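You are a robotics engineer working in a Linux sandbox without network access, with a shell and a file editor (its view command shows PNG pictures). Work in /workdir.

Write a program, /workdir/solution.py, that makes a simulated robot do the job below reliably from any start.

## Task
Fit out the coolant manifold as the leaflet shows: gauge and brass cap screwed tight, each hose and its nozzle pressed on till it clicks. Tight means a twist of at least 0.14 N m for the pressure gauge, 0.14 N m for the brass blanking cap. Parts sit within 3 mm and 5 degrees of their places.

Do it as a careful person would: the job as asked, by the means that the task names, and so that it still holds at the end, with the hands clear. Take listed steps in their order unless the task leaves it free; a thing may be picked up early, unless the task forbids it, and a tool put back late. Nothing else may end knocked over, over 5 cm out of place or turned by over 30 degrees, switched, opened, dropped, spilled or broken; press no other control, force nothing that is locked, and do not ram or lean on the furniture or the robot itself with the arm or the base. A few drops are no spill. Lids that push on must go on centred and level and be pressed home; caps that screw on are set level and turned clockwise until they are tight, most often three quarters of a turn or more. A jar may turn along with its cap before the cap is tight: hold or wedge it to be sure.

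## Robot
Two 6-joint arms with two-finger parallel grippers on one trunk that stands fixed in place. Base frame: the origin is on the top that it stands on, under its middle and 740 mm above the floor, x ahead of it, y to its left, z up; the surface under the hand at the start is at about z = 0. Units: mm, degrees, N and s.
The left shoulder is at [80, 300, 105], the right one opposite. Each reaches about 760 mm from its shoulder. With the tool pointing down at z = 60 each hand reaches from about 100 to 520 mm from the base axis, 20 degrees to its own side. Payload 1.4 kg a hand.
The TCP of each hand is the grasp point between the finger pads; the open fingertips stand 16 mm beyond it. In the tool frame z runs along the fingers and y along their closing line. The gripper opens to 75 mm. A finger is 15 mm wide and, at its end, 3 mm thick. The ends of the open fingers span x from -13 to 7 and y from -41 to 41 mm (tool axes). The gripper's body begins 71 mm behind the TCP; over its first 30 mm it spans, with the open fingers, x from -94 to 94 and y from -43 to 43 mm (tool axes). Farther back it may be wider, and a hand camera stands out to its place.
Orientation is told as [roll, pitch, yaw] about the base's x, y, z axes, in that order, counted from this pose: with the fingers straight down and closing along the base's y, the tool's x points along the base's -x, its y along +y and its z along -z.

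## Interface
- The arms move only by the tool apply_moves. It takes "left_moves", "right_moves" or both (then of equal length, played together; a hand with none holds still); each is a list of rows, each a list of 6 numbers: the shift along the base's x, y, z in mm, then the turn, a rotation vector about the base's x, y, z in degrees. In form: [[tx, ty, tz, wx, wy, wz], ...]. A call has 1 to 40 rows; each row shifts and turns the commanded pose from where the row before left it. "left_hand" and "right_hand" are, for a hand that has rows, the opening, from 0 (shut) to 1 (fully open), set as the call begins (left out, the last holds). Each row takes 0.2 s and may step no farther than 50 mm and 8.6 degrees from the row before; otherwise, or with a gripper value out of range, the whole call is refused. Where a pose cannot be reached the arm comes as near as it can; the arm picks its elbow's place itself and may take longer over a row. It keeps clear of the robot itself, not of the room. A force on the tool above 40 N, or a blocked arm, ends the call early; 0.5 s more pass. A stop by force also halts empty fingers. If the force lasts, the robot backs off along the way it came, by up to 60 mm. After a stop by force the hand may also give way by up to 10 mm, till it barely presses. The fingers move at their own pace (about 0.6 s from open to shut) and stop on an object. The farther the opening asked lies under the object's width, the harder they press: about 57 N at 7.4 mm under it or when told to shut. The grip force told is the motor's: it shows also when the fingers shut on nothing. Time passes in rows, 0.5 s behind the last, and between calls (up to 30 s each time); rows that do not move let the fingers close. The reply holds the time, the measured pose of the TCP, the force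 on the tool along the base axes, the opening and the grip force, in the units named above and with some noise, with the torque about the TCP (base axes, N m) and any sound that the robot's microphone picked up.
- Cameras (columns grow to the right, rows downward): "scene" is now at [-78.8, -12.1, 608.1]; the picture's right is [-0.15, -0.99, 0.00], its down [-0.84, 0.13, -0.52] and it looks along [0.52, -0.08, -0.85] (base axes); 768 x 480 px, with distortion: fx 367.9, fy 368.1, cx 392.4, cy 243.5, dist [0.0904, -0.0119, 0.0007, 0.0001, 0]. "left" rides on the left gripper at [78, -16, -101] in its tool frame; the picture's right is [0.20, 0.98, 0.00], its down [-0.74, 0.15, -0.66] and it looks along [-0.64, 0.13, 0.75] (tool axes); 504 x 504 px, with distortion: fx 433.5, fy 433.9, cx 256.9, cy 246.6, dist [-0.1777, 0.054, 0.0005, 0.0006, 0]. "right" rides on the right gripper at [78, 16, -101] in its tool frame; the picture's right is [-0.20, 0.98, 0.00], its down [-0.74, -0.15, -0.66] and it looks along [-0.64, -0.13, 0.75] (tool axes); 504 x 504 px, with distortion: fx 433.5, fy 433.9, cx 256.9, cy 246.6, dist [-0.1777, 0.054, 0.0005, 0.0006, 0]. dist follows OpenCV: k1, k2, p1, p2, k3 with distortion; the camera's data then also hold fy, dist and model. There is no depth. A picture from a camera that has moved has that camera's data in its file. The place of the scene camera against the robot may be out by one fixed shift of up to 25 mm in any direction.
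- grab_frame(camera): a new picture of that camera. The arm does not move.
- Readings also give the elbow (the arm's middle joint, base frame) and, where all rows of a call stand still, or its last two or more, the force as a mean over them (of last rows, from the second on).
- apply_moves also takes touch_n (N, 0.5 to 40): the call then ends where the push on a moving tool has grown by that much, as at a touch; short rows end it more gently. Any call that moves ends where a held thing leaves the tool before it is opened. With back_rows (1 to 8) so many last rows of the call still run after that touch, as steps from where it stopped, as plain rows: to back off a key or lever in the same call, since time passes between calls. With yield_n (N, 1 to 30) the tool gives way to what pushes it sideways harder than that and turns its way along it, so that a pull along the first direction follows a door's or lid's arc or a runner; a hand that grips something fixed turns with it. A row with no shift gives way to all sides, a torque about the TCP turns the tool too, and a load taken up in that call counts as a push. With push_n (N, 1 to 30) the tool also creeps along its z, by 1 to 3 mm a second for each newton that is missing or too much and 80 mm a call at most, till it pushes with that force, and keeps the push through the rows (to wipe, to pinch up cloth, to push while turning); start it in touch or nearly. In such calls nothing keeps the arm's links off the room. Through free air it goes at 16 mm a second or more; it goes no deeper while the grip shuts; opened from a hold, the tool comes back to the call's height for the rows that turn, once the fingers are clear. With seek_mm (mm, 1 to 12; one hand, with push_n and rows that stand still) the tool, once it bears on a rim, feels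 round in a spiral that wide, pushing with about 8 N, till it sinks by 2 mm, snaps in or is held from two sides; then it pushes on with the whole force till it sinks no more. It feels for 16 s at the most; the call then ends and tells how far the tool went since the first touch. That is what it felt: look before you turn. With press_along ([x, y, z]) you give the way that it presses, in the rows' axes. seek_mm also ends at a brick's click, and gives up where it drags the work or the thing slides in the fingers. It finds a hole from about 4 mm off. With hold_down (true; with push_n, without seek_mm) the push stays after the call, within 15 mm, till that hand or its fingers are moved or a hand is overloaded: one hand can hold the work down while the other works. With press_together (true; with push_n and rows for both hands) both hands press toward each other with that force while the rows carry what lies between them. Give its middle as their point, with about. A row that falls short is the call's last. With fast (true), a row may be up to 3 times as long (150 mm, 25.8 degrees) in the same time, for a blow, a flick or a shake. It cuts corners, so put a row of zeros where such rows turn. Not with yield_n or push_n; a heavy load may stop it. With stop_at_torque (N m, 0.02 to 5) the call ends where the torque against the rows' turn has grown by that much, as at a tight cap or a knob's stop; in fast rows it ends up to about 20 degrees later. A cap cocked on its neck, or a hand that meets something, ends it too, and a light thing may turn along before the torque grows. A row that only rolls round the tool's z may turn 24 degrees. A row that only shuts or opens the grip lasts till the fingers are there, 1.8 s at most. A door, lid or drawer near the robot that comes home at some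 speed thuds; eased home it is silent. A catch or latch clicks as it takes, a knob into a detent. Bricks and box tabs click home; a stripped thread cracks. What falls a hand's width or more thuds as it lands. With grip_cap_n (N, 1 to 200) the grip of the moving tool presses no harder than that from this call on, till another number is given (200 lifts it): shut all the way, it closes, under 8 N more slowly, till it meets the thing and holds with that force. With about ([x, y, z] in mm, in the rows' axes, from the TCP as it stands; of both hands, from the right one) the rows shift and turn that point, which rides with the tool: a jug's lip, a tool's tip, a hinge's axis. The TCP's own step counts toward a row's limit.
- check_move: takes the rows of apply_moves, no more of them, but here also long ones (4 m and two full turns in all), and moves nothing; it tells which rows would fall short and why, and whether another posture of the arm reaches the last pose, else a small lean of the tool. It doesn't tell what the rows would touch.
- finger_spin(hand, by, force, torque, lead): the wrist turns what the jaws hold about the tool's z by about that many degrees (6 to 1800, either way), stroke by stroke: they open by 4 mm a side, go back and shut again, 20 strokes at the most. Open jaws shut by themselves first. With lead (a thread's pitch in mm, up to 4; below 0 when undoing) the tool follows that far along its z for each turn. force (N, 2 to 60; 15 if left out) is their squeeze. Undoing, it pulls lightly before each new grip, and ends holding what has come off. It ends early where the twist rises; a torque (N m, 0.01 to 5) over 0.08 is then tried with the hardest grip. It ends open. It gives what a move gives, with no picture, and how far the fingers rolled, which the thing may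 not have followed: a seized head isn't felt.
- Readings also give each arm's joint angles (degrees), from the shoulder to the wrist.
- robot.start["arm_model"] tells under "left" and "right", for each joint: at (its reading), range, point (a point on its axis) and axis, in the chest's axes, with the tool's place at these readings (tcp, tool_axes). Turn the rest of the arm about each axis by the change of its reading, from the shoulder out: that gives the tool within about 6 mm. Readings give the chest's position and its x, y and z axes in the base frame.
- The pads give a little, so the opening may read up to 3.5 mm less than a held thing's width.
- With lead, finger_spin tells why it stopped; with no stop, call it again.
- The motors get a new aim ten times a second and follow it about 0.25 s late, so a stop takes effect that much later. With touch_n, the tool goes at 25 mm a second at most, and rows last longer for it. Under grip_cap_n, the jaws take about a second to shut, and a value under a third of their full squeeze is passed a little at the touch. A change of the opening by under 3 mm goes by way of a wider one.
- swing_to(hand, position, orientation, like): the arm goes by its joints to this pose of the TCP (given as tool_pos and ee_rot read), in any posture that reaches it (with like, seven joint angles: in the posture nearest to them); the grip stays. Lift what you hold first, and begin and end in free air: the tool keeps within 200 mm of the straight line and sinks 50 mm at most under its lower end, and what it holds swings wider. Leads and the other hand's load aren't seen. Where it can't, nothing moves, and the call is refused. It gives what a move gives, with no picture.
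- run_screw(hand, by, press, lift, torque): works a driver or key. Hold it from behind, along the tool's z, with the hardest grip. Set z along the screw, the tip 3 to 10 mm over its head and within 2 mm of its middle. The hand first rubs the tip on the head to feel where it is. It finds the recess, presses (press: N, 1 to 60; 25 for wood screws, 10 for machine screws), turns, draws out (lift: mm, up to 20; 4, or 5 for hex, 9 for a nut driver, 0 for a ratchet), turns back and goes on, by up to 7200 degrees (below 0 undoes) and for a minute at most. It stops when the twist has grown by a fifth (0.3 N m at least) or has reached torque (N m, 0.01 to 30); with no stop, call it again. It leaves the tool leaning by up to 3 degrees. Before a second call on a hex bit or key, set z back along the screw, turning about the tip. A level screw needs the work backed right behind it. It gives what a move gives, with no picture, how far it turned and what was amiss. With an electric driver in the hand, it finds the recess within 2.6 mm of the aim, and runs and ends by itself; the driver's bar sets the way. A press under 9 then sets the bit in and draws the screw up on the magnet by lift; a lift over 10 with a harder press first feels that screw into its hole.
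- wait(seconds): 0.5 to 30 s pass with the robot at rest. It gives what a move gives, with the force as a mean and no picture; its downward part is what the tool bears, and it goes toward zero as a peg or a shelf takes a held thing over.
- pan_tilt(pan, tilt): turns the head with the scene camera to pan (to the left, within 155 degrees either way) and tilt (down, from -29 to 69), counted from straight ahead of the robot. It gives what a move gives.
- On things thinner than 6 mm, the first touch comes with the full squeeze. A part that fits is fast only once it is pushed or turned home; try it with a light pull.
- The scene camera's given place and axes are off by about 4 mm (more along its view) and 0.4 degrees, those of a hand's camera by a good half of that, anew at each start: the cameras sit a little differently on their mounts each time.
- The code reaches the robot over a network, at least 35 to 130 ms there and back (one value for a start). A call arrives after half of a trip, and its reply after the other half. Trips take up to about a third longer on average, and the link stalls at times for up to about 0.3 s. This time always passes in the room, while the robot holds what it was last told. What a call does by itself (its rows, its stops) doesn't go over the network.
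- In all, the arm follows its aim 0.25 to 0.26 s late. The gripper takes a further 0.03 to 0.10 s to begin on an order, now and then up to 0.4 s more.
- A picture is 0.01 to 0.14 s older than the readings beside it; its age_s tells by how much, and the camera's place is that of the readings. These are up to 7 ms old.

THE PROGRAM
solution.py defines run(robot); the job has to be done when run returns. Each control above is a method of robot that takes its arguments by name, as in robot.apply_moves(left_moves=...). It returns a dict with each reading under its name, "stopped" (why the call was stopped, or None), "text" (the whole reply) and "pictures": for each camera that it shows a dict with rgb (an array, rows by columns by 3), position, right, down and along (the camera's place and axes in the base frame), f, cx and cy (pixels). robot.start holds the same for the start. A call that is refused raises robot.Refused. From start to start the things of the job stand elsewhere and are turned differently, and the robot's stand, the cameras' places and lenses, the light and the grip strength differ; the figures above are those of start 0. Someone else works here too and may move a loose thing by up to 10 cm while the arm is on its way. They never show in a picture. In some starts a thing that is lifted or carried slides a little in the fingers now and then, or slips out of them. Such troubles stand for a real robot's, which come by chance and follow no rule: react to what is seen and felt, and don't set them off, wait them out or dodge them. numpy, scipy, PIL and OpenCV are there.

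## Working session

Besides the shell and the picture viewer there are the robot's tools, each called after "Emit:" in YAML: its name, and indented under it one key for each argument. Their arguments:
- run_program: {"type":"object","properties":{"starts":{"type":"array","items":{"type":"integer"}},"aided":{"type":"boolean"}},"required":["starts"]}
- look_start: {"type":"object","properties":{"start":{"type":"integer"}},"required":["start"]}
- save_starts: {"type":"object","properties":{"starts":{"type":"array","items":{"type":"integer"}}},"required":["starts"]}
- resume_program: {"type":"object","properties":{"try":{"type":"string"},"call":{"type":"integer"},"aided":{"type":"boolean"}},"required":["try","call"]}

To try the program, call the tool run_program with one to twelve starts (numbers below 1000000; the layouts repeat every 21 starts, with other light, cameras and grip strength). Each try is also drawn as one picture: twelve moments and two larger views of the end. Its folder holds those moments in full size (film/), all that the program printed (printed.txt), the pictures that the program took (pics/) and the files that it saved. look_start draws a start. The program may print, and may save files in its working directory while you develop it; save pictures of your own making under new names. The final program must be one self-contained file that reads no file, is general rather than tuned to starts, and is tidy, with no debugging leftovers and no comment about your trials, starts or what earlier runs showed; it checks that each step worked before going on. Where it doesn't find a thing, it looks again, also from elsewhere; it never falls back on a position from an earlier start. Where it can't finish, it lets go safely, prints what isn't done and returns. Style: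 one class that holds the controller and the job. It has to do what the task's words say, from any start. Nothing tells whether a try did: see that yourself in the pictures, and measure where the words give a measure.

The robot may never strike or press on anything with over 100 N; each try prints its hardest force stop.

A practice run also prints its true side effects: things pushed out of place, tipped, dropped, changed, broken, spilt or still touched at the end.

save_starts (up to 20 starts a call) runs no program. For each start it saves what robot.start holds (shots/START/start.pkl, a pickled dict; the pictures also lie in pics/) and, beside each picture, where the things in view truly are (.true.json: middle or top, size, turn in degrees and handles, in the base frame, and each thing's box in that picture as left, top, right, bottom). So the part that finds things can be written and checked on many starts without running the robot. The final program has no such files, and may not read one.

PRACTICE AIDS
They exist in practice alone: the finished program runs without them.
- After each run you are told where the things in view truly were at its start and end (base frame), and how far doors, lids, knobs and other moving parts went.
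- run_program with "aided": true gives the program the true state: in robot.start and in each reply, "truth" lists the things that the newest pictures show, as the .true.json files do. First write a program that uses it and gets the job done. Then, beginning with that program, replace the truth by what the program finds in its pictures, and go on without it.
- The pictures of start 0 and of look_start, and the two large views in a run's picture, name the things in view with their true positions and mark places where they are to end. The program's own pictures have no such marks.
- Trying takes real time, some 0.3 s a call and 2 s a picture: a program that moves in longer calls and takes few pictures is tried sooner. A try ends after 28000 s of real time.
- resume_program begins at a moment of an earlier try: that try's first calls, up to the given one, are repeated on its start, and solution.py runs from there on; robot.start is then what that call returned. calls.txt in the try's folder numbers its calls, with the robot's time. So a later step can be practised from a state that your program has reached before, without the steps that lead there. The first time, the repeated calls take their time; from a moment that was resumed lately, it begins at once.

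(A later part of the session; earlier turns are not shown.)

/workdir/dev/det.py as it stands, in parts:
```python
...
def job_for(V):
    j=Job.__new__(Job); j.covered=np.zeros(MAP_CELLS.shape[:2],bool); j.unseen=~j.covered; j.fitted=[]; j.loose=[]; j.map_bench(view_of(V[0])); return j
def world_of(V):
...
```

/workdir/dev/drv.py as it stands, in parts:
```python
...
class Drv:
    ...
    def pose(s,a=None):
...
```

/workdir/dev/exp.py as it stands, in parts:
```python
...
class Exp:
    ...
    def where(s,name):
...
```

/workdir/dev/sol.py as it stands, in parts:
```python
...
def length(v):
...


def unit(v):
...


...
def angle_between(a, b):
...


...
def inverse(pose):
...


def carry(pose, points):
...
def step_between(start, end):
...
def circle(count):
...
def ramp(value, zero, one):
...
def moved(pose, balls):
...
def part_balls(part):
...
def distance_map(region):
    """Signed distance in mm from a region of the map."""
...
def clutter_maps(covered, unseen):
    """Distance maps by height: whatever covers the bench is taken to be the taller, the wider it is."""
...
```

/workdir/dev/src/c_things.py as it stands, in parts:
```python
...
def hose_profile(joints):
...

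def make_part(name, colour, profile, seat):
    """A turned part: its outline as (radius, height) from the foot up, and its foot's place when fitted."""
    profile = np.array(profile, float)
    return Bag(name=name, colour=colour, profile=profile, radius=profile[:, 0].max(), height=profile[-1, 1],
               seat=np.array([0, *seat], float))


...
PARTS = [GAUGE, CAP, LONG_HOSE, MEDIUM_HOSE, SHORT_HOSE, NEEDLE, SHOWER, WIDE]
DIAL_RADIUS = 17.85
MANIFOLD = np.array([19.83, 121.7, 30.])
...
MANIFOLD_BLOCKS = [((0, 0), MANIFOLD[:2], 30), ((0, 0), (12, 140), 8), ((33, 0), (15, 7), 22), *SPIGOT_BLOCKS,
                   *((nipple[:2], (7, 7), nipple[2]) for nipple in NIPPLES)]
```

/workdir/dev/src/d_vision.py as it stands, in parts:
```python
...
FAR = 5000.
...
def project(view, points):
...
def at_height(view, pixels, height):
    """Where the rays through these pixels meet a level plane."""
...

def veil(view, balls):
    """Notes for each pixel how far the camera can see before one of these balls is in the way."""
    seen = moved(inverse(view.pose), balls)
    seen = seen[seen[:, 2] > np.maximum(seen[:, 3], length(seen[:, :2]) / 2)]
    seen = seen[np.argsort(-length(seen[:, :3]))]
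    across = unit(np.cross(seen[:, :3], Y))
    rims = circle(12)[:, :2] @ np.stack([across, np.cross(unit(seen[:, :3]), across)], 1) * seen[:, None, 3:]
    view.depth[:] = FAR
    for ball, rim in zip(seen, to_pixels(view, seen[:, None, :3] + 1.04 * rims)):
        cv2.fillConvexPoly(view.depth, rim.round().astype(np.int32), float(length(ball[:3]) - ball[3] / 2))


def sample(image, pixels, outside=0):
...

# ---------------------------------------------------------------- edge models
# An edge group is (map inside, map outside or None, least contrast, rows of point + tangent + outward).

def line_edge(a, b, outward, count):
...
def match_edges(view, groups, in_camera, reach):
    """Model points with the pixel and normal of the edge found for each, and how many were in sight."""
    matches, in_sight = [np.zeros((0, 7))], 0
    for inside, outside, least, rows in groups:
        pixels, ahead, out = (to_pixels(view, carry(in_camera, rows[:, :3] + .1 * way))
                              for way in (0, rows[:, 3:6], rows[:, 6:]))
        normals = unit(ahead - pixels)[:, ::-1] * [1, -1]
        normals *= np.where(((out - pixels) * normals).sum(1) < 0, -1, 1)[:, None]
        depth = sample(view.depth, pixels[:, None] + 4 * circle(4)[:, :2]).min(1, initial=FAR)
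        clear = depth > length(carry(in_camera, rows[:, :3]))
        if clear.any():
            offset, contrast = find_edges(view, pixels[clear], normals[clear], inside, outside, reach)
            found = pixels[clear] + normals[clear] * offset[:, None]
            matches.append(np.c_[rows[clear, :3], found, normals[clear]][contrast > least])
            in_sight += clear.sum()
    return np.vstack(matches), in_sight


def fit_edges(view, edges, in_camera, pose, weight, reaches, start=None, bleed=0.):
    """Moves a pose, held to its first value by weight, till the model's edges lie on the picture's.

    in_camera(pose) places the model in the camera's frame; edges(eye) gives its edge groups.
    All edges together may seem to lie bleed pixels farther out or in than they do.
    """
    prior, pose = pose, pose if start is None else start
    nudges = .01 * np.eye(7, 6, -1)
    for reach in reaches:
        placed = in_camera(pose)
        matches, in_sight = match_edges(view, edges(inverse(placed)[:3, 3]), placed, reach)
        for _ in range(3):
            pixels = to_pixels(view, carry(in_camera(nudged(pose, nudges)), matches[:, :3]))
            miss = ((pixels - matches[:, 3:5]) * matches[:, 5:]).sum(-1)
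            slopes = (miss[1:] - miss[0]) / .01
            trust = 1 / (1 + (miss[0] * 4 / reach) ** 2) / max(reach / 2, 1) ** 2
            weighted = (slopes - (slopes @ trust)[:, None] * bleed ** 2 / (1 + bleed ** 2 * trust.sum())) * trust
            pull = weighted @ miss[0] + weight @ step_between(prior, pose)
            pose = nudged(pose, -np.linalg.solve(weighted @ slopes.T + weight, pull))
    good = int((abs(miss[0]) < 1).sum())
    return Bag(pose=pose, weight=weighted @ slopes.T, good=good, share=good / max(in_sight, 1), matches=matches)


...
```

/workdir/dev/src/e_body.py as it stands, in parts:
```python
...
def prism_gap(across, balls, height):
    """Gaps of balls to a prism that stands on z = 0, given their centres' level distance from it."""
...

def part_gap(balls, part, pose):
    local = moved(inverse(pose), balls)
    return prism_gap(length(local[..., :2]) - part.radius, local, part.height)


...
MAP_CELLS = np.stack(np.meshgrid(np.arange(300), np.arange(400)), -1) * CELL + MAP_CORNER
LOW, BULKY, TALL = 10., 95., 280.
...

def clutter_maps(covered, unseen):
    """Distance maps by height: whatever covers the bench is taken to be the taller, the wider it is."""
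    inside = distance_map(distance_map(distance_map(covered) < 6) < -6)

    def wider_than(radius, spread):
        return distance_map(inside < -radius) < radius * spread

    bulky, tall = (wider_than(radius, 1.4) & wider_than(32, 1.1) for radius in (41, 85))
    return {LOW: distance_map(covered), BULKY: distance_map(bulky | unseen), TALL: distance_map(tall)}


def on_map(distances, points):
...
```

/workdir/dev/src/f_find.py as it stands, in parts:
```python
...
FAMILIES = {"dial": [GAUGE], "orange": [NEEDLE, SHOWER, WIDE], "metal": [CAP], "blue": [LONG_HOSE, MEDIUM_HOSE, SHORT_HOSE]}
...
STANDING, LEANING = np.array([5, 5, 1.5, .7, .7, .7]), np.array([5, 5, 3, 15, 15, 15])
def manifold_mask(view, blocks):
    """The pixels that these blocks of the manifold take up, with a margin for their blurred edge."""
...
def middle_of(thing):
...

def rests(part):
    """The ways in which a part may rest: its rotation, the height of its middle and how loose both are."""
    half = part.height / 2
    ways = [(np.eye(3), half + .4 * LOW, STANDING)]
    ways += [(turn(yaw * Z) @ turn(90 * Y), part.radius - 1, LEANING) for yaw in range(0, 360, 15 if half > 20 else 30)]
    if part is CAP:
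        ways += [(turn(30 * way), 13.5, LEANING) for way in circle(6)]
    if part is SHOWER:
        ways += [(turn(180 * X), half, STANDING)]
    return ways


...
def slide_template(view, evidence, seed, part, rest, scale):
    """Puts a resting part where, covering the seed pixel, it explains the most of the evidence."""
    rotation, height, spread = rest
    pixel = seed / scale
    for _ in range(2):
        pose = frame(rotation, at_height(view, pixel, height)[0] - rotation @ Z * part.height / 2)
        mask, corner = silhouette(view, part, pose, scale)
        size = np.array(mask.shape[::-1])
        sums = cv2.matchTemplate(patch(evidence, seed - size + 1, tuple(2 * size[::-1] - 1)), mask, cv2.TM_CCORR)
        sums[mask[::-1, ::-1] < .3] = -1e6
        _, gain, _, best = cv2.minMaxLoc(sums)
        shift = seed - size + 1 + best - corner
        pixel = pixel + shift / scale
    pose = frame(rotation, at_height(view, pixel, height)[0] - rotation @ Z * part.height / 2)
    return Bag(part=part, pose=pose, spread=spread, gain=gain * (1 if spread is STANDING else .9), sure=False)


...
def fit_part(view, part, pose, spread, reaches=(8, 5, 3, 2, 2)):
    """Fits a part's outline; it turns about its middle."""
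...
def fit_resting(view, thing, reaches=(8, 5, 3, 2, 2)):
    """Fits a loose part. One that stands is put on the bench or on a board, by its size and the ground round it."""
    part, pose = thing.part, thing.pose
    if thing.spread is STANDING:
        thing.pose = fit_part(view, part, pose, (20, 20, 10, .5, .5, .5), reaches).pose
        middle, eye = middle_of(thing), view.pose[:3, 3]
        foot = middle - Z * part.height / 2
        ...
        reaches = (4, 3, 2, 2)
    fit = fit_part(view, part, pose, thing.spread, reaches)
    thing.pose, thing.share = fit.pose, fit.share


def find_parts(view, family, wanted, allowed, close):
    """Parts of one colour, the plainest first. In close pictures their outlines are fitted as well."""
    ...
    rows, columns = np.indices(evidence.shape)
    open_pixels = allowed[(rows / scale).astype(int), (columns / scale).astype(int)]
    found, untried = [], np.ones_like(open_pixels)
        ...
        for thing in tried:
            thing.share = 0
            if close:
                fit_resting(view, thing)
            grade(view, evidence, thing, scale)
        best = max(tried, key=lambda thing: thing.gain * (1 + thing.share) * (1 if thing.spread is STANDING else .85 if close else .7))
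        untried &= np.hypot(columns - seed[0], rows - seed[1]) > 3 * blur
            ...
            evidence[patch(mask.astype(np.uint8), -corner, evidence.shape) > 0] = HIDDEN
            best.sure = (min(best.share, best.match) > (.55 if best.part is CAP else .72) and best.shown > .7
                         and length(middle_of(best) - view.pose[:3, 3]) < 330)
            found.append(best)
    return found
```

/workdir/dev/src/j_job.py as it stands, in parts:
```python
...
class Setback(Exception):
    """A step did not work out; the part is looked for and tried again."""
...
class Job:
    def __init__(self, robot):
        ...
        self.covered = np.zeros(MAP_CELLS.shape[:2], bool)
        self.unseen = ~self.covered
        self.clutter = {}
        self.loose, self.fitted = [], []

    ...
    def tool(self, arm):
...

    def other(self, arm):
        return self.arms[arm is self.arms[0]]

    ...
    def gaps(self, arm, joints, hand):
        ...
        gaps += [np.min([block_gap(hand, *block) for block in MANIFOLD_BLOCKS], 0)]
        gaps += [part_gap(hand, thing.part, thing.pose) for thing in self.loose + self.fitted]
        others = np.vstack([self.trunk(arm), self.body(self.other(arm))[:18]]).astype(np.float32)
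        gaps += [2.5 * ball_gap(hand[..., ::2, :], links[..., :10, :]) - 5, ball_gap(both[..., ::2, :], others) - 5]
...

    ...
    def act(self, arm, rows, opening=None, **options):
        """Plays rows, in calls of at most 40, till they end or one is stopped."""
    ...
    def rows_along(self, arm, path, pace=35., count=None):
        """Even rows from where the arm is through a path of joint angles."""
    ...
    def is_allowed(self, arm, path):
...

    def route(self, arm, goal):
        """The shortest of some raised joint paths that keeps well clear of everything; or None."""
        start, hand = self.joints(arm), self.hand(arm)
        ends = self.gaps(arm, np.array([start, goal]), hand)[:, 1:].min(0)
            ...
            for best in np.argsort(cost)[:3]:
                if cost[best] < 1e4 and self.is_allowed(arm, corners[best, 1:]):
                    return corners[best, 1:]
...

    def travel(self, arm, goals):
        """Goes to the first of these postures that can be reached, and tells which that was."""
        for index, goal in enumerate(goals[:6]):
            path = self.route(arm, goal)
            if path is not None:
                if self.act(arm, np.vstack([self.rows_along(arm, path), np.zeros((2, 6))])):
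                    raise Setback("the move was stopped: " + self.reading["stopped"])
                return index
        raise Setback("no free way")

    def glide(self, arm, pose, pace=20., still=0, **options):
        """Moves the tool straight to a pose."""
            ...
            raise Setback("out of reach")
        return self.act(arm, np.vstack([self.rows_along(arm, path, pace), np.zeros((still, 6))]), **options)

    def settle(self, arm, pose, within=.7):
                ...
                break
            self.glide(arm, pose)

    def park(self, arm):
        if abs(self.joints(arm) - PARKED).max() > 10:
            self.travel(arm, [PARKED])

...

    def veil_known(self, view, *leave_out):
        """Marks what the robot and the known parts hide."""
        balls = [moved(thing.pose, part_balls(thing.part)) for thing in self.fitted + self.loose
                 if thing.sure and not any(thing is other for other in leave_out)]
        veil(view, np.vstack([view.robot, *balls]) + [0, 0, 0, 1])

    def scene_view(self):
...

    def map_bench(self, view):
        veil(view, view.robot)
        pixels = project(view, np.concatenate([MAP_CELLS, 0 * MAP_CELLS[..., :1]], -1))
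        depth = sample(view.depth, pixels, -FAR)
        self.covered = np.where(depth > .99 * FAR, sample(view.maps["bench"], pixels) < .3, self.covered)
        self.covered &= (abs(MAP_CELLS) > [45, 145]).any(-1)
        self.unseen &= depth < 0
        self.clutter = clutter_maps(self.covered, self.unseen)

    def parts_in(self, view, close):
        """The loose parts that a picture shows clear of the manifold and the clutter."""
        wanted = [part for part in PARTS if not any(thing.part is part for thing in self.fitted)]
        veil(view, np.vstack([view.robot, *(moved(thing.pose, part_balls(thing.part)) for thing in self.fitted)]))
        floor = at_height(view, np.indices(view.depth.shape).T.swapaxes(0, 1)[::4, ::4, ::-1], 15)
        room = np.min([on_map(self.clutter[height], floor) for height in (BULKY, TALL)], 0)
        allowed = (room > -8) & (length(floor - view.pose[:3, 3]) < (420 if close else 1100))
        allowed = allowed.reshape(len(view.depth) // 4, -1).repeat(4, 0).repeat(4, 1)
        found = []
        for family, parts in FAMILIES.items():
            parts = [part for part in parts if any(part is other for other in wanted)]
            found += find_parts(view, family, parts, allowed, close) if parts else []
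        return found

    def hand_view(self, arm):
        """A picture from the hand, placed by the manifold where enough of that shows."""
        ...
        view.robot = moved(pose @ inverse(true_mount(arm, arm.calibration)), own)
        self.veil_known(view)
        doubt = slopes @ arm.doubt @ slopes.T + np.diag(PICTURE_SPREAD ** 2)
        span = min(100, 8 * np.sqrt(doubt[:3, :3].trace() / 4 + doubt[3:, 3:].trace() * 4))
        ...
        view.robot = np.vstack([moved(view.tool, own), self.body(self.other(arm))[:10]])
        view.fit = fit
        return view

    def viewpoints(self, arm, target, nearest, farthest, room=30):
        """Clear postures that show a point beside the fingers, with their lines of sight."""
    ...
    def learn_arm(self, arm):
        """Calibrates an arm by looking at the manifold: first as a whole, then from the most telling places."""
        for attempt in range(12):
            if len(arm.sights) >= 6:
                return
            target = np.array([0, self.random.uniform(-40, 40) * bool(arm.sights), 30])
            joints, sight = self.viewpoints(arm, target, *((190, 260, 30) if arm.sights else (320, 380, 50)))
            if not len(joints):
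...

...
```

View /workdir/tmp/m.png

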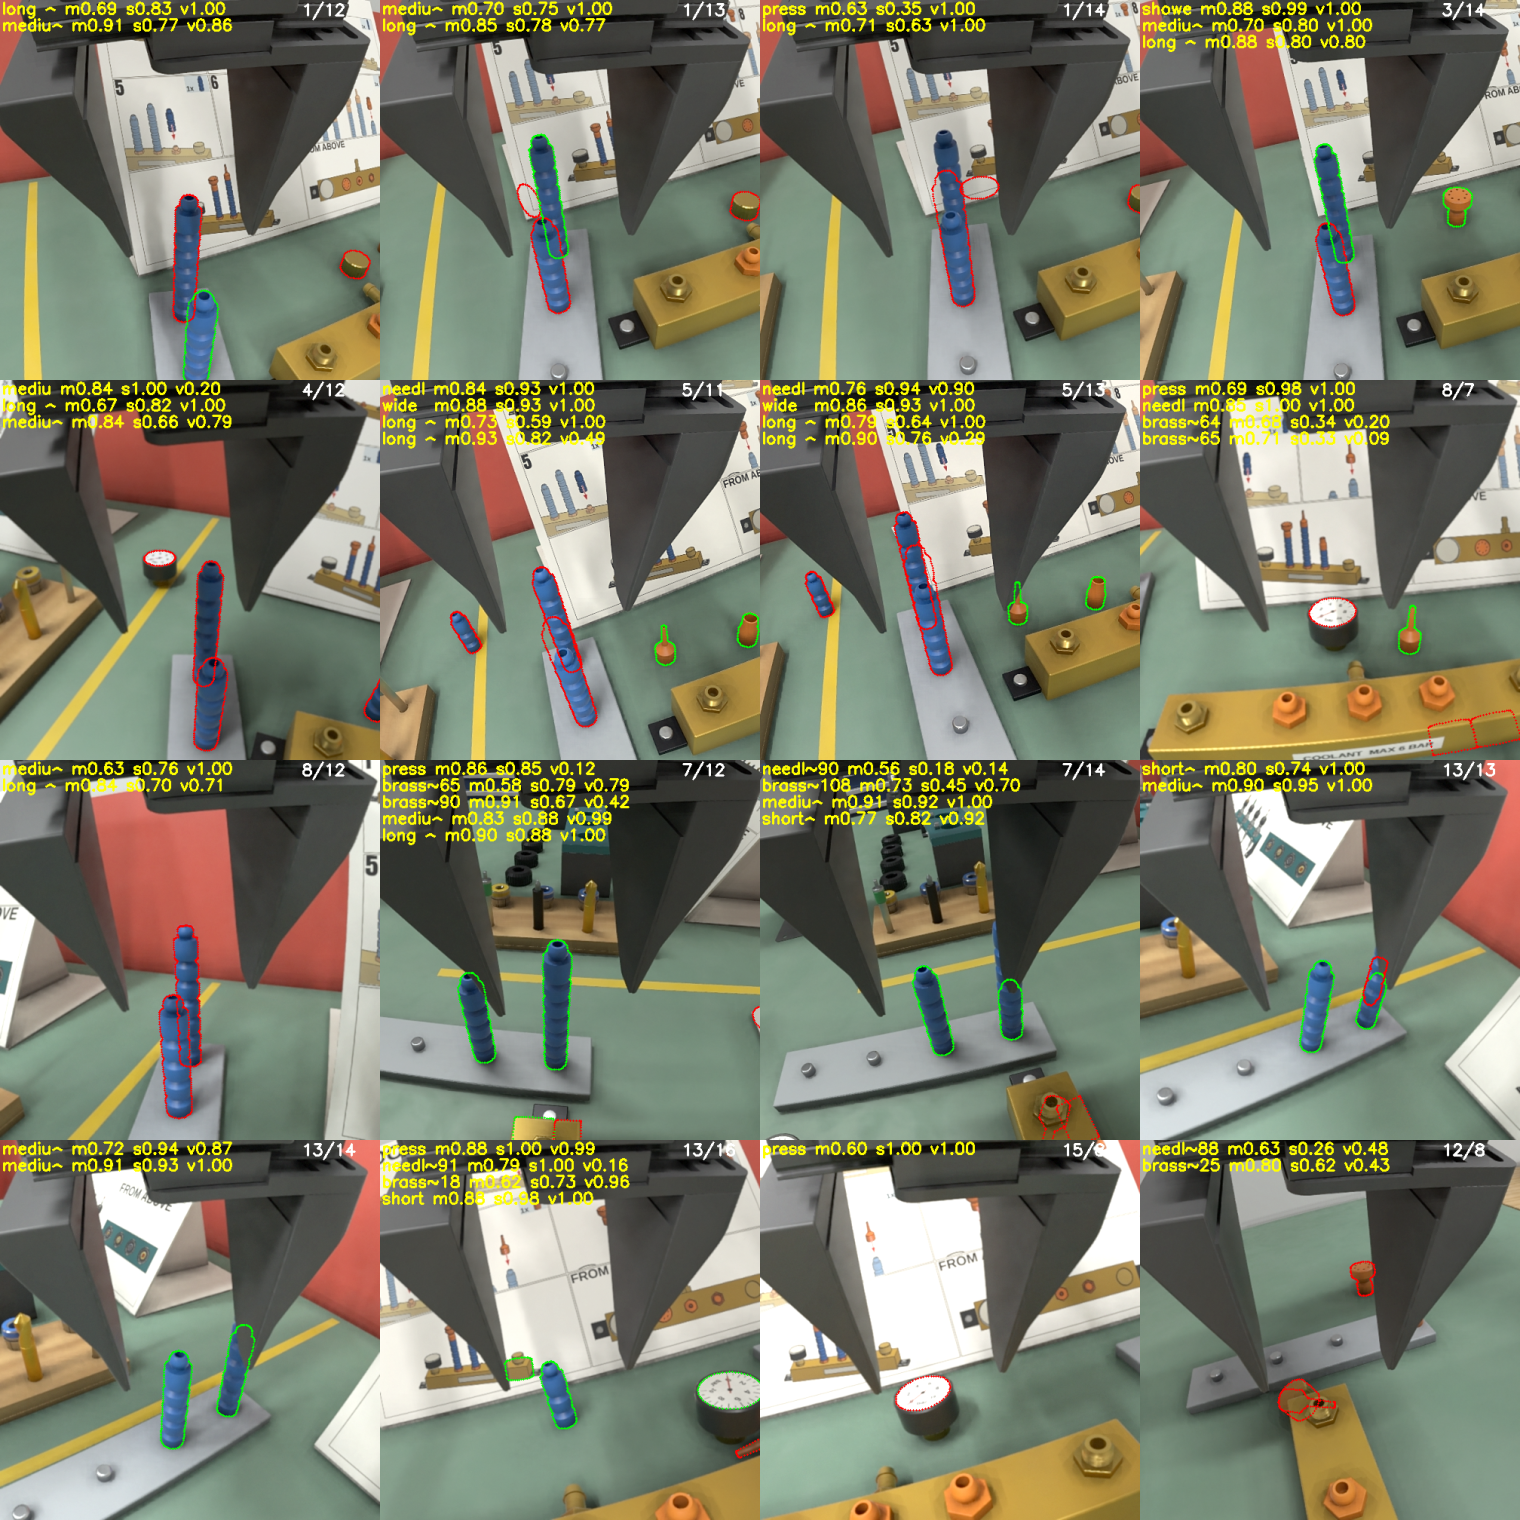

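```bash
cd /workdir; python3 - <<'E'
def sub(f,a,b):
    s=open(f).read(); assert s.count(a)==1,(f,a,s.count(a)); open(f,'w').write(s.replace(a,b))
f='dev/src/c_things.py'
s=open(f).read()
a=s.index('def make_part'); b=s.index('DIAL_RADIUS')
s=s[:a]+'''def make_part(name, colour, profile, seat, hold, base=None):
    """A turned part: its outline as (radius, height) from the foot up, its foot's place when fitted,
    the heights between which it may be pinched, and the part that it goes on."""
    profile = np.array(profile, float)
    return Bag(name=name, colour=colour, profile=profile, radius=profile[:, 0].max(), height=profile[-1, 1],
               seat=np.array([0, *seat], float), hold=hold, base=base, threaded=colour in ("white", "warm"))


GAUGE = make_part("pressure gauge", "white", [(9.5, 0), (9.5, 13.9), (20, 14), (20, 34)], (100, 34), (24, 26))
CAP = make_part("brass blanking cap", "warm", [(12.85, 0), (12.85, 14.9), (11.8, 16)], (-100, 34), (9, 11))
LONG_HOSE = make_part("long hose", "blue", hose_profile(6), (0, 36), (28, 55))
MEDIUM_HOSE = make_part("medium hose", "blue", hose_profile(4), (42, 36), (26, 48))
SHORT_HOSE = make_part("short hose", "blue", hose_profile(2), (-42, 36), (22, 32))
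NEEDLE = make_part("needle nozzle", "orange", [(8.1, 0), (8.5, 13), (2.95, 19), (1.95, 40)],
                   (0, 134), (8, 10), LONG_HOSE)
SHOWER = make_part("shower nozzle", "orange", [(8.1, 0), (8.5, 11), (6, 16), (13, 23), (13, 31), (12.3, 32)],
                   (42, 106), (26, 28), MEDIUM_HOSE)
WIDE = make_part("wide nozzle", "orange", [(8.1, 0), (8.45, 13), (6.9, 18), (6.2, 27), (5.2, 28)],
                 (-42, 78), (8, 10), SHORT_HOSE)
PARTS = [GAUGE, CAP, LONG_HOSE, MEDIUM_HOSE, SHORT_HOSE, NEEDLE, SHOWER, WIDE]
OVERLAP = 8.5  # how far a fitted part reaches down over its spigot, nipple or hose
PITCH = 1.5
'''+s[b:]
open(f,'w').write(s)
f='dev/src/f_find.py'
sub(f,'''            best.sure = (min(best.share, best.match) > (.55 if best.part is CAP else .72) and best.shown > .7
                         and length(middle_of(best) - view.pose[:3, 3]) < 330)
            found.append(best)
''','''            best.score = best.share + best.match
            best.sure = (best.score > (1.3 if best.part is CAP else 1.52) and best.shown > .7
                         and in_sight(view, carry(best.pose, np.outer([0, best.part.height + 5], Z)), 350).all())
            found.append(best)
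''')
sub(f,'''spread=spread, gain=gain * (1 if spread is STANDING else .9), sure=False)''','''upright=upright, gain=gain * (1 if upright else .9), share=0, looks=[])''')
s=open(f).read()
s=s.replace('''    ways = [(np.eye(3), half + .4 * LOW, STANDING)]''','''    ways = [(np.eye(3), half + .4 * LOW)]''').replace('part.radius - 1, LEANING)','part.radius - 1)').replace('13.5, LEANING)','13.5)').replace('half, STANDING)]','half)]')
s=s.replace('its rotation, the height of its middle and how loose both are.','its rotation and the height of its middle.')
s=s.replace('''    rotation, height, spread = rest
    pixel = seed / scale
''','''    rotation, height = rest
    pixel, upright = seed / scale, abs(rotation[2, 2]) > .99
''')
s=s.replace('if thing.spread is STANDING:','if thing.upright:').replace('fit_part(view, part, pose, thing.spread, reaches)','fit_part(view, part, pose, STANDING if thing.upright else LEANING, reaches)')
s=s.replace('''            thing.share = 0
''','').replace('(1 if thing.spread is STANDING else','(1 if thing.upright else')
s=s.replace('''def rests(part):''','''def apart(thing, other):
    """Level distance of two things of one colour; endless if their colours differ."""
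    return length((middle_of(thing) - middle_of(other))[:2]) if thing.part.colour == other.part.colour else np.inf


def rests(part):''')
open(f,'w').write(s)
f='dev/src/d_vision.py'
sub(f,'''

# ---------------------------------------------------------------- edge models''','''

def in_sight(view, points, farthest=FAR):
    distance = length(points - view.pose[:3, 3])
    return (sample(view.depth, project(view, points)) > distance) & (distance < farthest)


# ---------------------------------------------------------------- edge models''')
s=open(f).read(); s=s.replace('matches, in_sight','matches, shown').replace('in_sight += ','shown += ').replace('np.vstack(matches), in_sight','np.vstack(matches), shown').replace('max(in_sight, 1)','max(shown, 1)'); open(f,'w').write(s)

f='dev/src/j_job.py'
sub(f,'''    def route(self, arm, goal):
        """The shortest of some raised joint paths that keeps well clear of everything; or None."""
''','''    def route(self, arm, goal, onward):
        """The shortest of some raised joint paths that keeps well clear of everything; or None."""
''')
sub(f,'self.is_allowed(arm, corners[best, 1:])','self.is_allowed(arm, np.vstack([corners[best, 1:], onward]))')
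sub(f,'''        """Goes to the first of these postures that can be reached, and tells which that was."""
        for index, goal in enumerate(goals[:6]):
            path = self.route(arm, goal)
''','''        """Goes to the first of these postures that can be reached, and tells which that was.

        A goal may list further postures, which the arm must then be able to go on to.
        """
        for index, goal in enumerate(goals[:8]):
            goal = np.atleast_2d(goal)
            path = self.route(arm, goal[0], goal[1:])
''')
sub(f,'''    def map_bench(self, view):
        veil(view, view.robot)
        pixels = project(view, np.concatenate([MAP_CELLS, 0 * MAP_CELLS[..., :1]], -1))
        depth = sample(view.depth, pixels, -FAR)
        self.covered = np.where(depth > .99 * FAR, sample(view.maps["bench"], pixels) < .3, self.covered)
        self.covered &= (abs(MAP_CELLS) > [45, 145]).any(-1)
        self.unseen &= depth < 0
        self.clutter = clutter_maps(self.covered, self.unseen)
''','''    def map_bench(self, view, close=False):
        """Notes what covers the bench besides the job's own things. Close views only mend the low clutter."""
        own = [moved(thing.pose, part_balls(thing.part)) + [0, 0, 0, 3] for thing in self.loose * close + self.fitted]
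        veil(view, np.vstack([view.robot, *own]))
        view.depth[manifold_mask(view, MANIFOLD_BLOCKS)] = 0
        cells = np.concatenate([MAP_CELLS, 0 * MAP_CELLS[..., :1]], -1)
        pixels = project(view, cells)
        depth = sample(view.depth, pixels, -FAR)
        shown, covered = depth > .99 * FAR, sample(view.maps["bench"], pixels) < .3
        if close:
            shown &= (length(cells - view.pose[:3, 3]) < 330) & ((cells - view.pose[:3, 3]) @ view.pose[:3, 2] > 80)
            self.strewn = np.where(shown, covered, self.strewn)
        else:
            self.covered = np.where(shown, covered, self.covered) & (abs(MAP_CELLS) > [45, 145]).any(-1)
            self.unseen &= depth < 0
            self.strewn = self.covered.copy()
            self.clutter = bulk_maps(self.covered, self.unseen)
        for thing in self.loose:
            self.strewn &= ~self.footprint(thing) if False else True
        self.clutter[LOW] = distance_map(self.strewn)
''')
sub(f,'''        for thing in self.loose:
            self.strewn &= ~self.footprint(thing) if False else True
''','')
E
grep -n "spread" dev/src/f_find.py dev/det.py
```

```text
dev/src/f_find.py:97:def fit_part(view, part, pose, spread, reaches=(8, 5, 3, 2, 2)):
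dev/src/f_find.py:101:                    pose @ middle, np.diag(np.array(spread, float) ** -2), reaches, bleed=.3)
dev/det.py:19:def desc(t): return f"{t.part.name[:5]}{'' if t.spread is STANDING else '~%d'%angle_between(t.pose[:3,2],Z)}{'^' if t.spread is STANDING and t.pose[2,3]>5 else ''}"
```

```bash
cd /workdir; python3 - <<'E'
def sub(f,a,b):
    s=open(f).read(); assert s.count(a)==1,(f,a,s.count(a)); open(f,'w').write(s.replace(a,b))
sub('dev/src/e_body.py','def clutter_maps(covered, unseen):','def bulk_maps(covered, unseen):')
sub('dev/src/e_body.py','{LOW: distance_map(covered), BULKY','{BULKY')
sub('dev/det.py',"t.spread is STANDING else '~%d'%angle_between(t.pose[:3,2],Z)}{'^' if t.spread is STANDING and","t.upright else '~%d'%angle_between(t.pose[:3,2],Z)}{'^' if t.upright and")
sub('dev/det.py',"j.unseen=~j.covered;","j.unseen=~j.covered; j.strewn=j.covered.copy();")
f='dev/src/j_job.py'
s=open(f).read()
a=s.index('    def map_bench'); b=s.index('    def parts_in')
s=s[:a]+'''    def map_bench(self, view, close=False):
        """Notes what covers the bench. Close views only mend the map of low things such as boards."""
        self.veil_known(view, self.fitted)
        view.depth[manifold_mask(view, MANIFOLD_BLOCKS)] = 0
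        cells = np.concatenate([MAP_CELLS, 0 * MAP_CELLS[..., :1]], -1)
        pixels = project(view, cells)
        depth = sample(view.depth, pixels, -FAR)
        shown, covered = depth > .99 * FAR, sample(view.maps["bench"], pixels) < .3
        if close:
            shown &= length(cells - view.pose[:3, 3] - 190 * view.pose[:3, 2]) < 170
        else:
            self.covered = np.where(shown, covered, self.covered) & (abs(MAP_CELLS) > [45, 145]).any(-1)
            self.unseen &= depth < 0
            self.clutter = bulk_maps(self.covered, self.unseen)
        own = cv2.dilate(view.maps["blue"] + view.maps["warm"], np.ones((5, 5)))
        self.strewn = np.where(shown, covered & (sample(own, pixels) < .3), self.strewn)
        self.clutter[LOW] = distance_map(cv2.medianBlur(self.strewn.astype(np.uint8), 3) > 0)

'''+s[b:]
s=s.replace('''    def veil_known(self, view, *leave_out):
        """Marks what the robot and the known parts hide."""
        balls = [moved(thing.pose, part_balls(thing.part)) for thing in self.fitted + self.loose
                 if thing.sure and not any(thing is other for other in leave_out)]
        veil(view, np.vstack([view.robot, *balls]) + [0, 0, 0, 1])
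''','''    def veil_known(self, view, things, but=None):
        """Marks what the robot and these parts hide."""
        balls = [moved(thing.pose, part_balls(thing.part)) for thing in things if thing.sure and thing is not but]
        veil(view, np.vstack([view.robot, *balls]) + [0, 0, 0, 1])
''')
a=s.index('    def parts_in'); b=s.index('    def hand_view')
s=s[:a]+'''    def parts_in(self, view, close):
        """The loose parts that a picture shows clear of the manifold and the clutter."""
        self.veil_known(view, self.fitted)
        floor = floor_of(view, 15)
        room = np.min([on_map(self.clutter[height], floor) for height in (BULKY, TALL)], 0)
        allowed = (room > -8) & (length(floor - view.pose[:3, 3]) < (420 if close else 1100))
        found = []
        for family, parts in FAMILIES.items():
            parts = [part for part in parts if not self.is_fitted(part)]
            found += find_parts(view, family, parts, allowed, close) if parts else []
        return found

'''+s[b:]
s=s.replace('''        self.veil_known(view)
''','''        self.veil_known(view, self.fitted + self.loose)
''').replace('''        view.fit = fit
''','''        view.drift = view.tool @ inverse(self.tool(arm))
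''')
s=s.replace('''        self.unseen = ~self.covered
''','''        self.strewn, self.unseen = self.covered.copy(), ~self.covered
''')
s=s.replace('''    def other(self, arm):''','''    def is_fitted(self, part):
        return any(thing.part is part for thing in self.fitted)

    def other(self, arm):''')
s=s.replace('''        gaps += [part_gap(hand, thing.part, thing.pose) for thing in self.loose + self.fitted]
''','''        gaps += [part_gap(hand, thing) for thing in self.loose + self.fitted]
''')
s=s.replace('''        for attempt in range(12):
            if len(arm.sights) >= 6:
                return
''','''        for attempt in range(12):
            if len(arm.sights) >= 6:
                return
            self.park(self.other(arm))
''')
s=s.replace('''        return self.act(arm, np.vstack([self.rows_along(arm, path, pace), np.zeros((still, 6))]), **options)
''','''        return self.act(arm, np.vstack([self.rows_along(arm, path, pace), np.zeros((still, 6))]), **options)
''')
s=s.replace('''            self.glide(arm, pose)

''','''            self.glide(arm, pose)
        if length(step_between(self.tool(arm), pose)) > 5:
            raise Setback("the hand does not get to its place")

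''')
open(f,'w').write(s)
sub('dev/src/e_body.py','''def part_gap(balls, part, pose):
    local = moved(inverse(pose), balls)
    return prism_gap(length(local[..., :2]) - part.radius, local, part.height)
''','''def part_gap(balls, thing):
    """A thing that is only guessed at gets a wider berth, and a hose the height of the longest."""
    local = moved(inverse(thing.pose).astype(balls.dtype), balls)
    part = LONG_HOSE if thing.part.colour == "blue" and thing.upright and not thing.sure else thing.part
    return prism_gap(length(local[..., :2]) - part.radius, local, part.height) - 8 * (not thing.sure)
''')
sub('dev/src/d_vision.py','''def veil(view, balls):''','''def floor_of(view, height):
    """For every fourth pixel each way, the point of a level plane that it shows."""
    pixels = np.indices(view.depth.shape)[::-1, ::4, ::4].transpose(1, 2, 0)
    return at_height(view, pixels, height).reshape(pixels.shape[:2] + (3,))


def veil(view, balls):''')
sub('dev/src/f_find.py','allowed[(rows / scale).astype(int), (columns / scale).astype(int)]','allowed[(rows / scale / 4).astype(int), (columns / scale / 4).astype(int)]')
E
cat > dev/src/k_job.py <<'E'

    # ------------------------------------------------------------ keeping track of the loose parts

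    def known(self, part):
        return next((thing for thing in self.loose if thing.sure and thing.part is part), None)

    def forget(self, *things):
        self.loose = [thing for thing in self.loose if not any(thing is gone for gone in things)]

    def note(self, found):
        """Takes in what a picture showed. A colour whose parts are all known leaves no room for guesses."""
        for new in sorted(found, key=lambda thing: not thing.sure):
            rival = self.known(new.part)
            if new.sure and rival and apart(new, rival) > 25 and rival.score > new.score:
                new.sure = False
            near = [old for old in self.loose if apart(new, old) < (15 if old.sure and new.sure else 25)]
            if new.sure and all(old.part is new.part or not old.sure or old.score < new.score for old in near):
                self.forget(*near, *[rival] * bool(rival and apart(new, rival) <= 25))
                if rival:
                    rival.sure = False
                self.loose.append(new)
            elif not near:
                self.loose.append(new)
        for parts in FAMILIES.values():
            if all(self.known(part) or self.is_fitted(part) for part in parts):
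                self.forget(*(thing for thing in self.loose if not thing.sure and thing.part.colour == parts[0].colour))

    def survey(self):
        """Looks over the bench from the head. A part that is not where it was is no longer sure."""
        view = self.scene_view()
        self.map_bench(view)
        found = self.parts_in(view, False)
        view.depth[manifold_mask(view, MANIFOLD_BLOCKS)] = 0
        for thing in self.loose:
            if thing.sure and in_sight(view, middle_of(thing) + 15 * circle(4)).all():
                thing.sure = any(apart(thing, new) < 30 for new in found)
        self.note(found)

    def look_at(self, point, earlier=()):
        """Takes a close look at a point, past the things round it and from a side not tried before."""
        for arm in (self.main, self.other(self.main)):
            joints, sight = self.viewpoints(arm, point, 180, 260)
            if len(joints):
                break
        else:
            raise Setback("no hand can look there")
        if not arm.sights:
            self.learn_arm(arm)
            return self.look_at(point, earlier)
        self.park(self.other(arm))
        side = unit(sight * [1, 1, 0])
        cost = 6 * abs(unit(sight)[:, 2] + .72) + length(joints - self.joints(arm)) / 150
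        cost += sum(3 * ramp(angle_between(side, before), 70, 0) for before in earlier)
        blockers = [middle_of(thing) for thing in self.loose + self.fitted]
        for offset in (np.array(blockers + [[0, y, 0] for y in range(-120, 121, 30)]) - point) * [1, 1, 0]:
            cost += 2 * ramp(length(np.cross(side, offset)), 35, 15) * (20 < length(offset) < 85)
        order = np.argsort(cost)
        side = side[order[self.travel(arm, joints[order])]]
        view = self.hand_view(arm)
        self.map_bench(view, True)
        return self.parts_in(view, True), side

    def inspect(self, thing):
        """Looks at a thing again; it is forgotten if nothing like it shows there."""
        earlier, thing.looks = thing.looks, thing.looks + [Z]
        found, side = self.look_at(middle_of(thing), earlier)
        self.forget(thing)
        for new in found:
            if apart(new, thing) < 45:
                new.looks = earlier + [side]
        self.note(found)

    def hiding_places(self):
        """Where a part may be that the head does not see: by the arm's foot, behind the manifold, anywhere."""
        foot = self.main.stand[:3, 3] * [1, 1, 0]
        by_foot = sorted(foot + 110 * circle(5), key=length)
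        rest = [np.array([x, y, 0.]) for x in (-80, 160, -200) for y in (-100, 100, -240, 240)]
        return [*by_foot[:3], *(np.array([50., y, 0]) for y in (-140, 0, 140)), *by_foot[3:], *rest]

    def locate(self, part):
        """Finds a part and has a fresh, close look at it, after all things that are only guessed at."""
        for arm in self.arms:
            self.park(arm)
        self.survey()
        places, fresh = self.hiding_places(), None
        for _ in range(40):
            thing = self.known(part)
            if thing and fresh:
                return thing
            here = self.tool(self.main)[:3, 3]
            guesses = sorted((guess for guess in self.loose if not guess.sure and (
                (not guess.looks and length(middle_of(guess) - middle_of(thing)) < 130) if thing else
                (guess.part.colour == part.colour and len(guess.looks) < 3))),
                key=lambda guess: (len(guess.looks), guess.part is not part, -guess.match))
            with suppress(Setback):
                if guesses or thing:
                    fresh = not guesses
                    self.inspect((guesses or [thing])[0])
                elif places:
                    self.note(self.look_at(places.pop(0) + 15 * Z)[0])
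                else:
                    break
            fresh = bool(fresh and self.known(part))
        raise Setback("it is not to be found")
E
```

```text
(no output)
```

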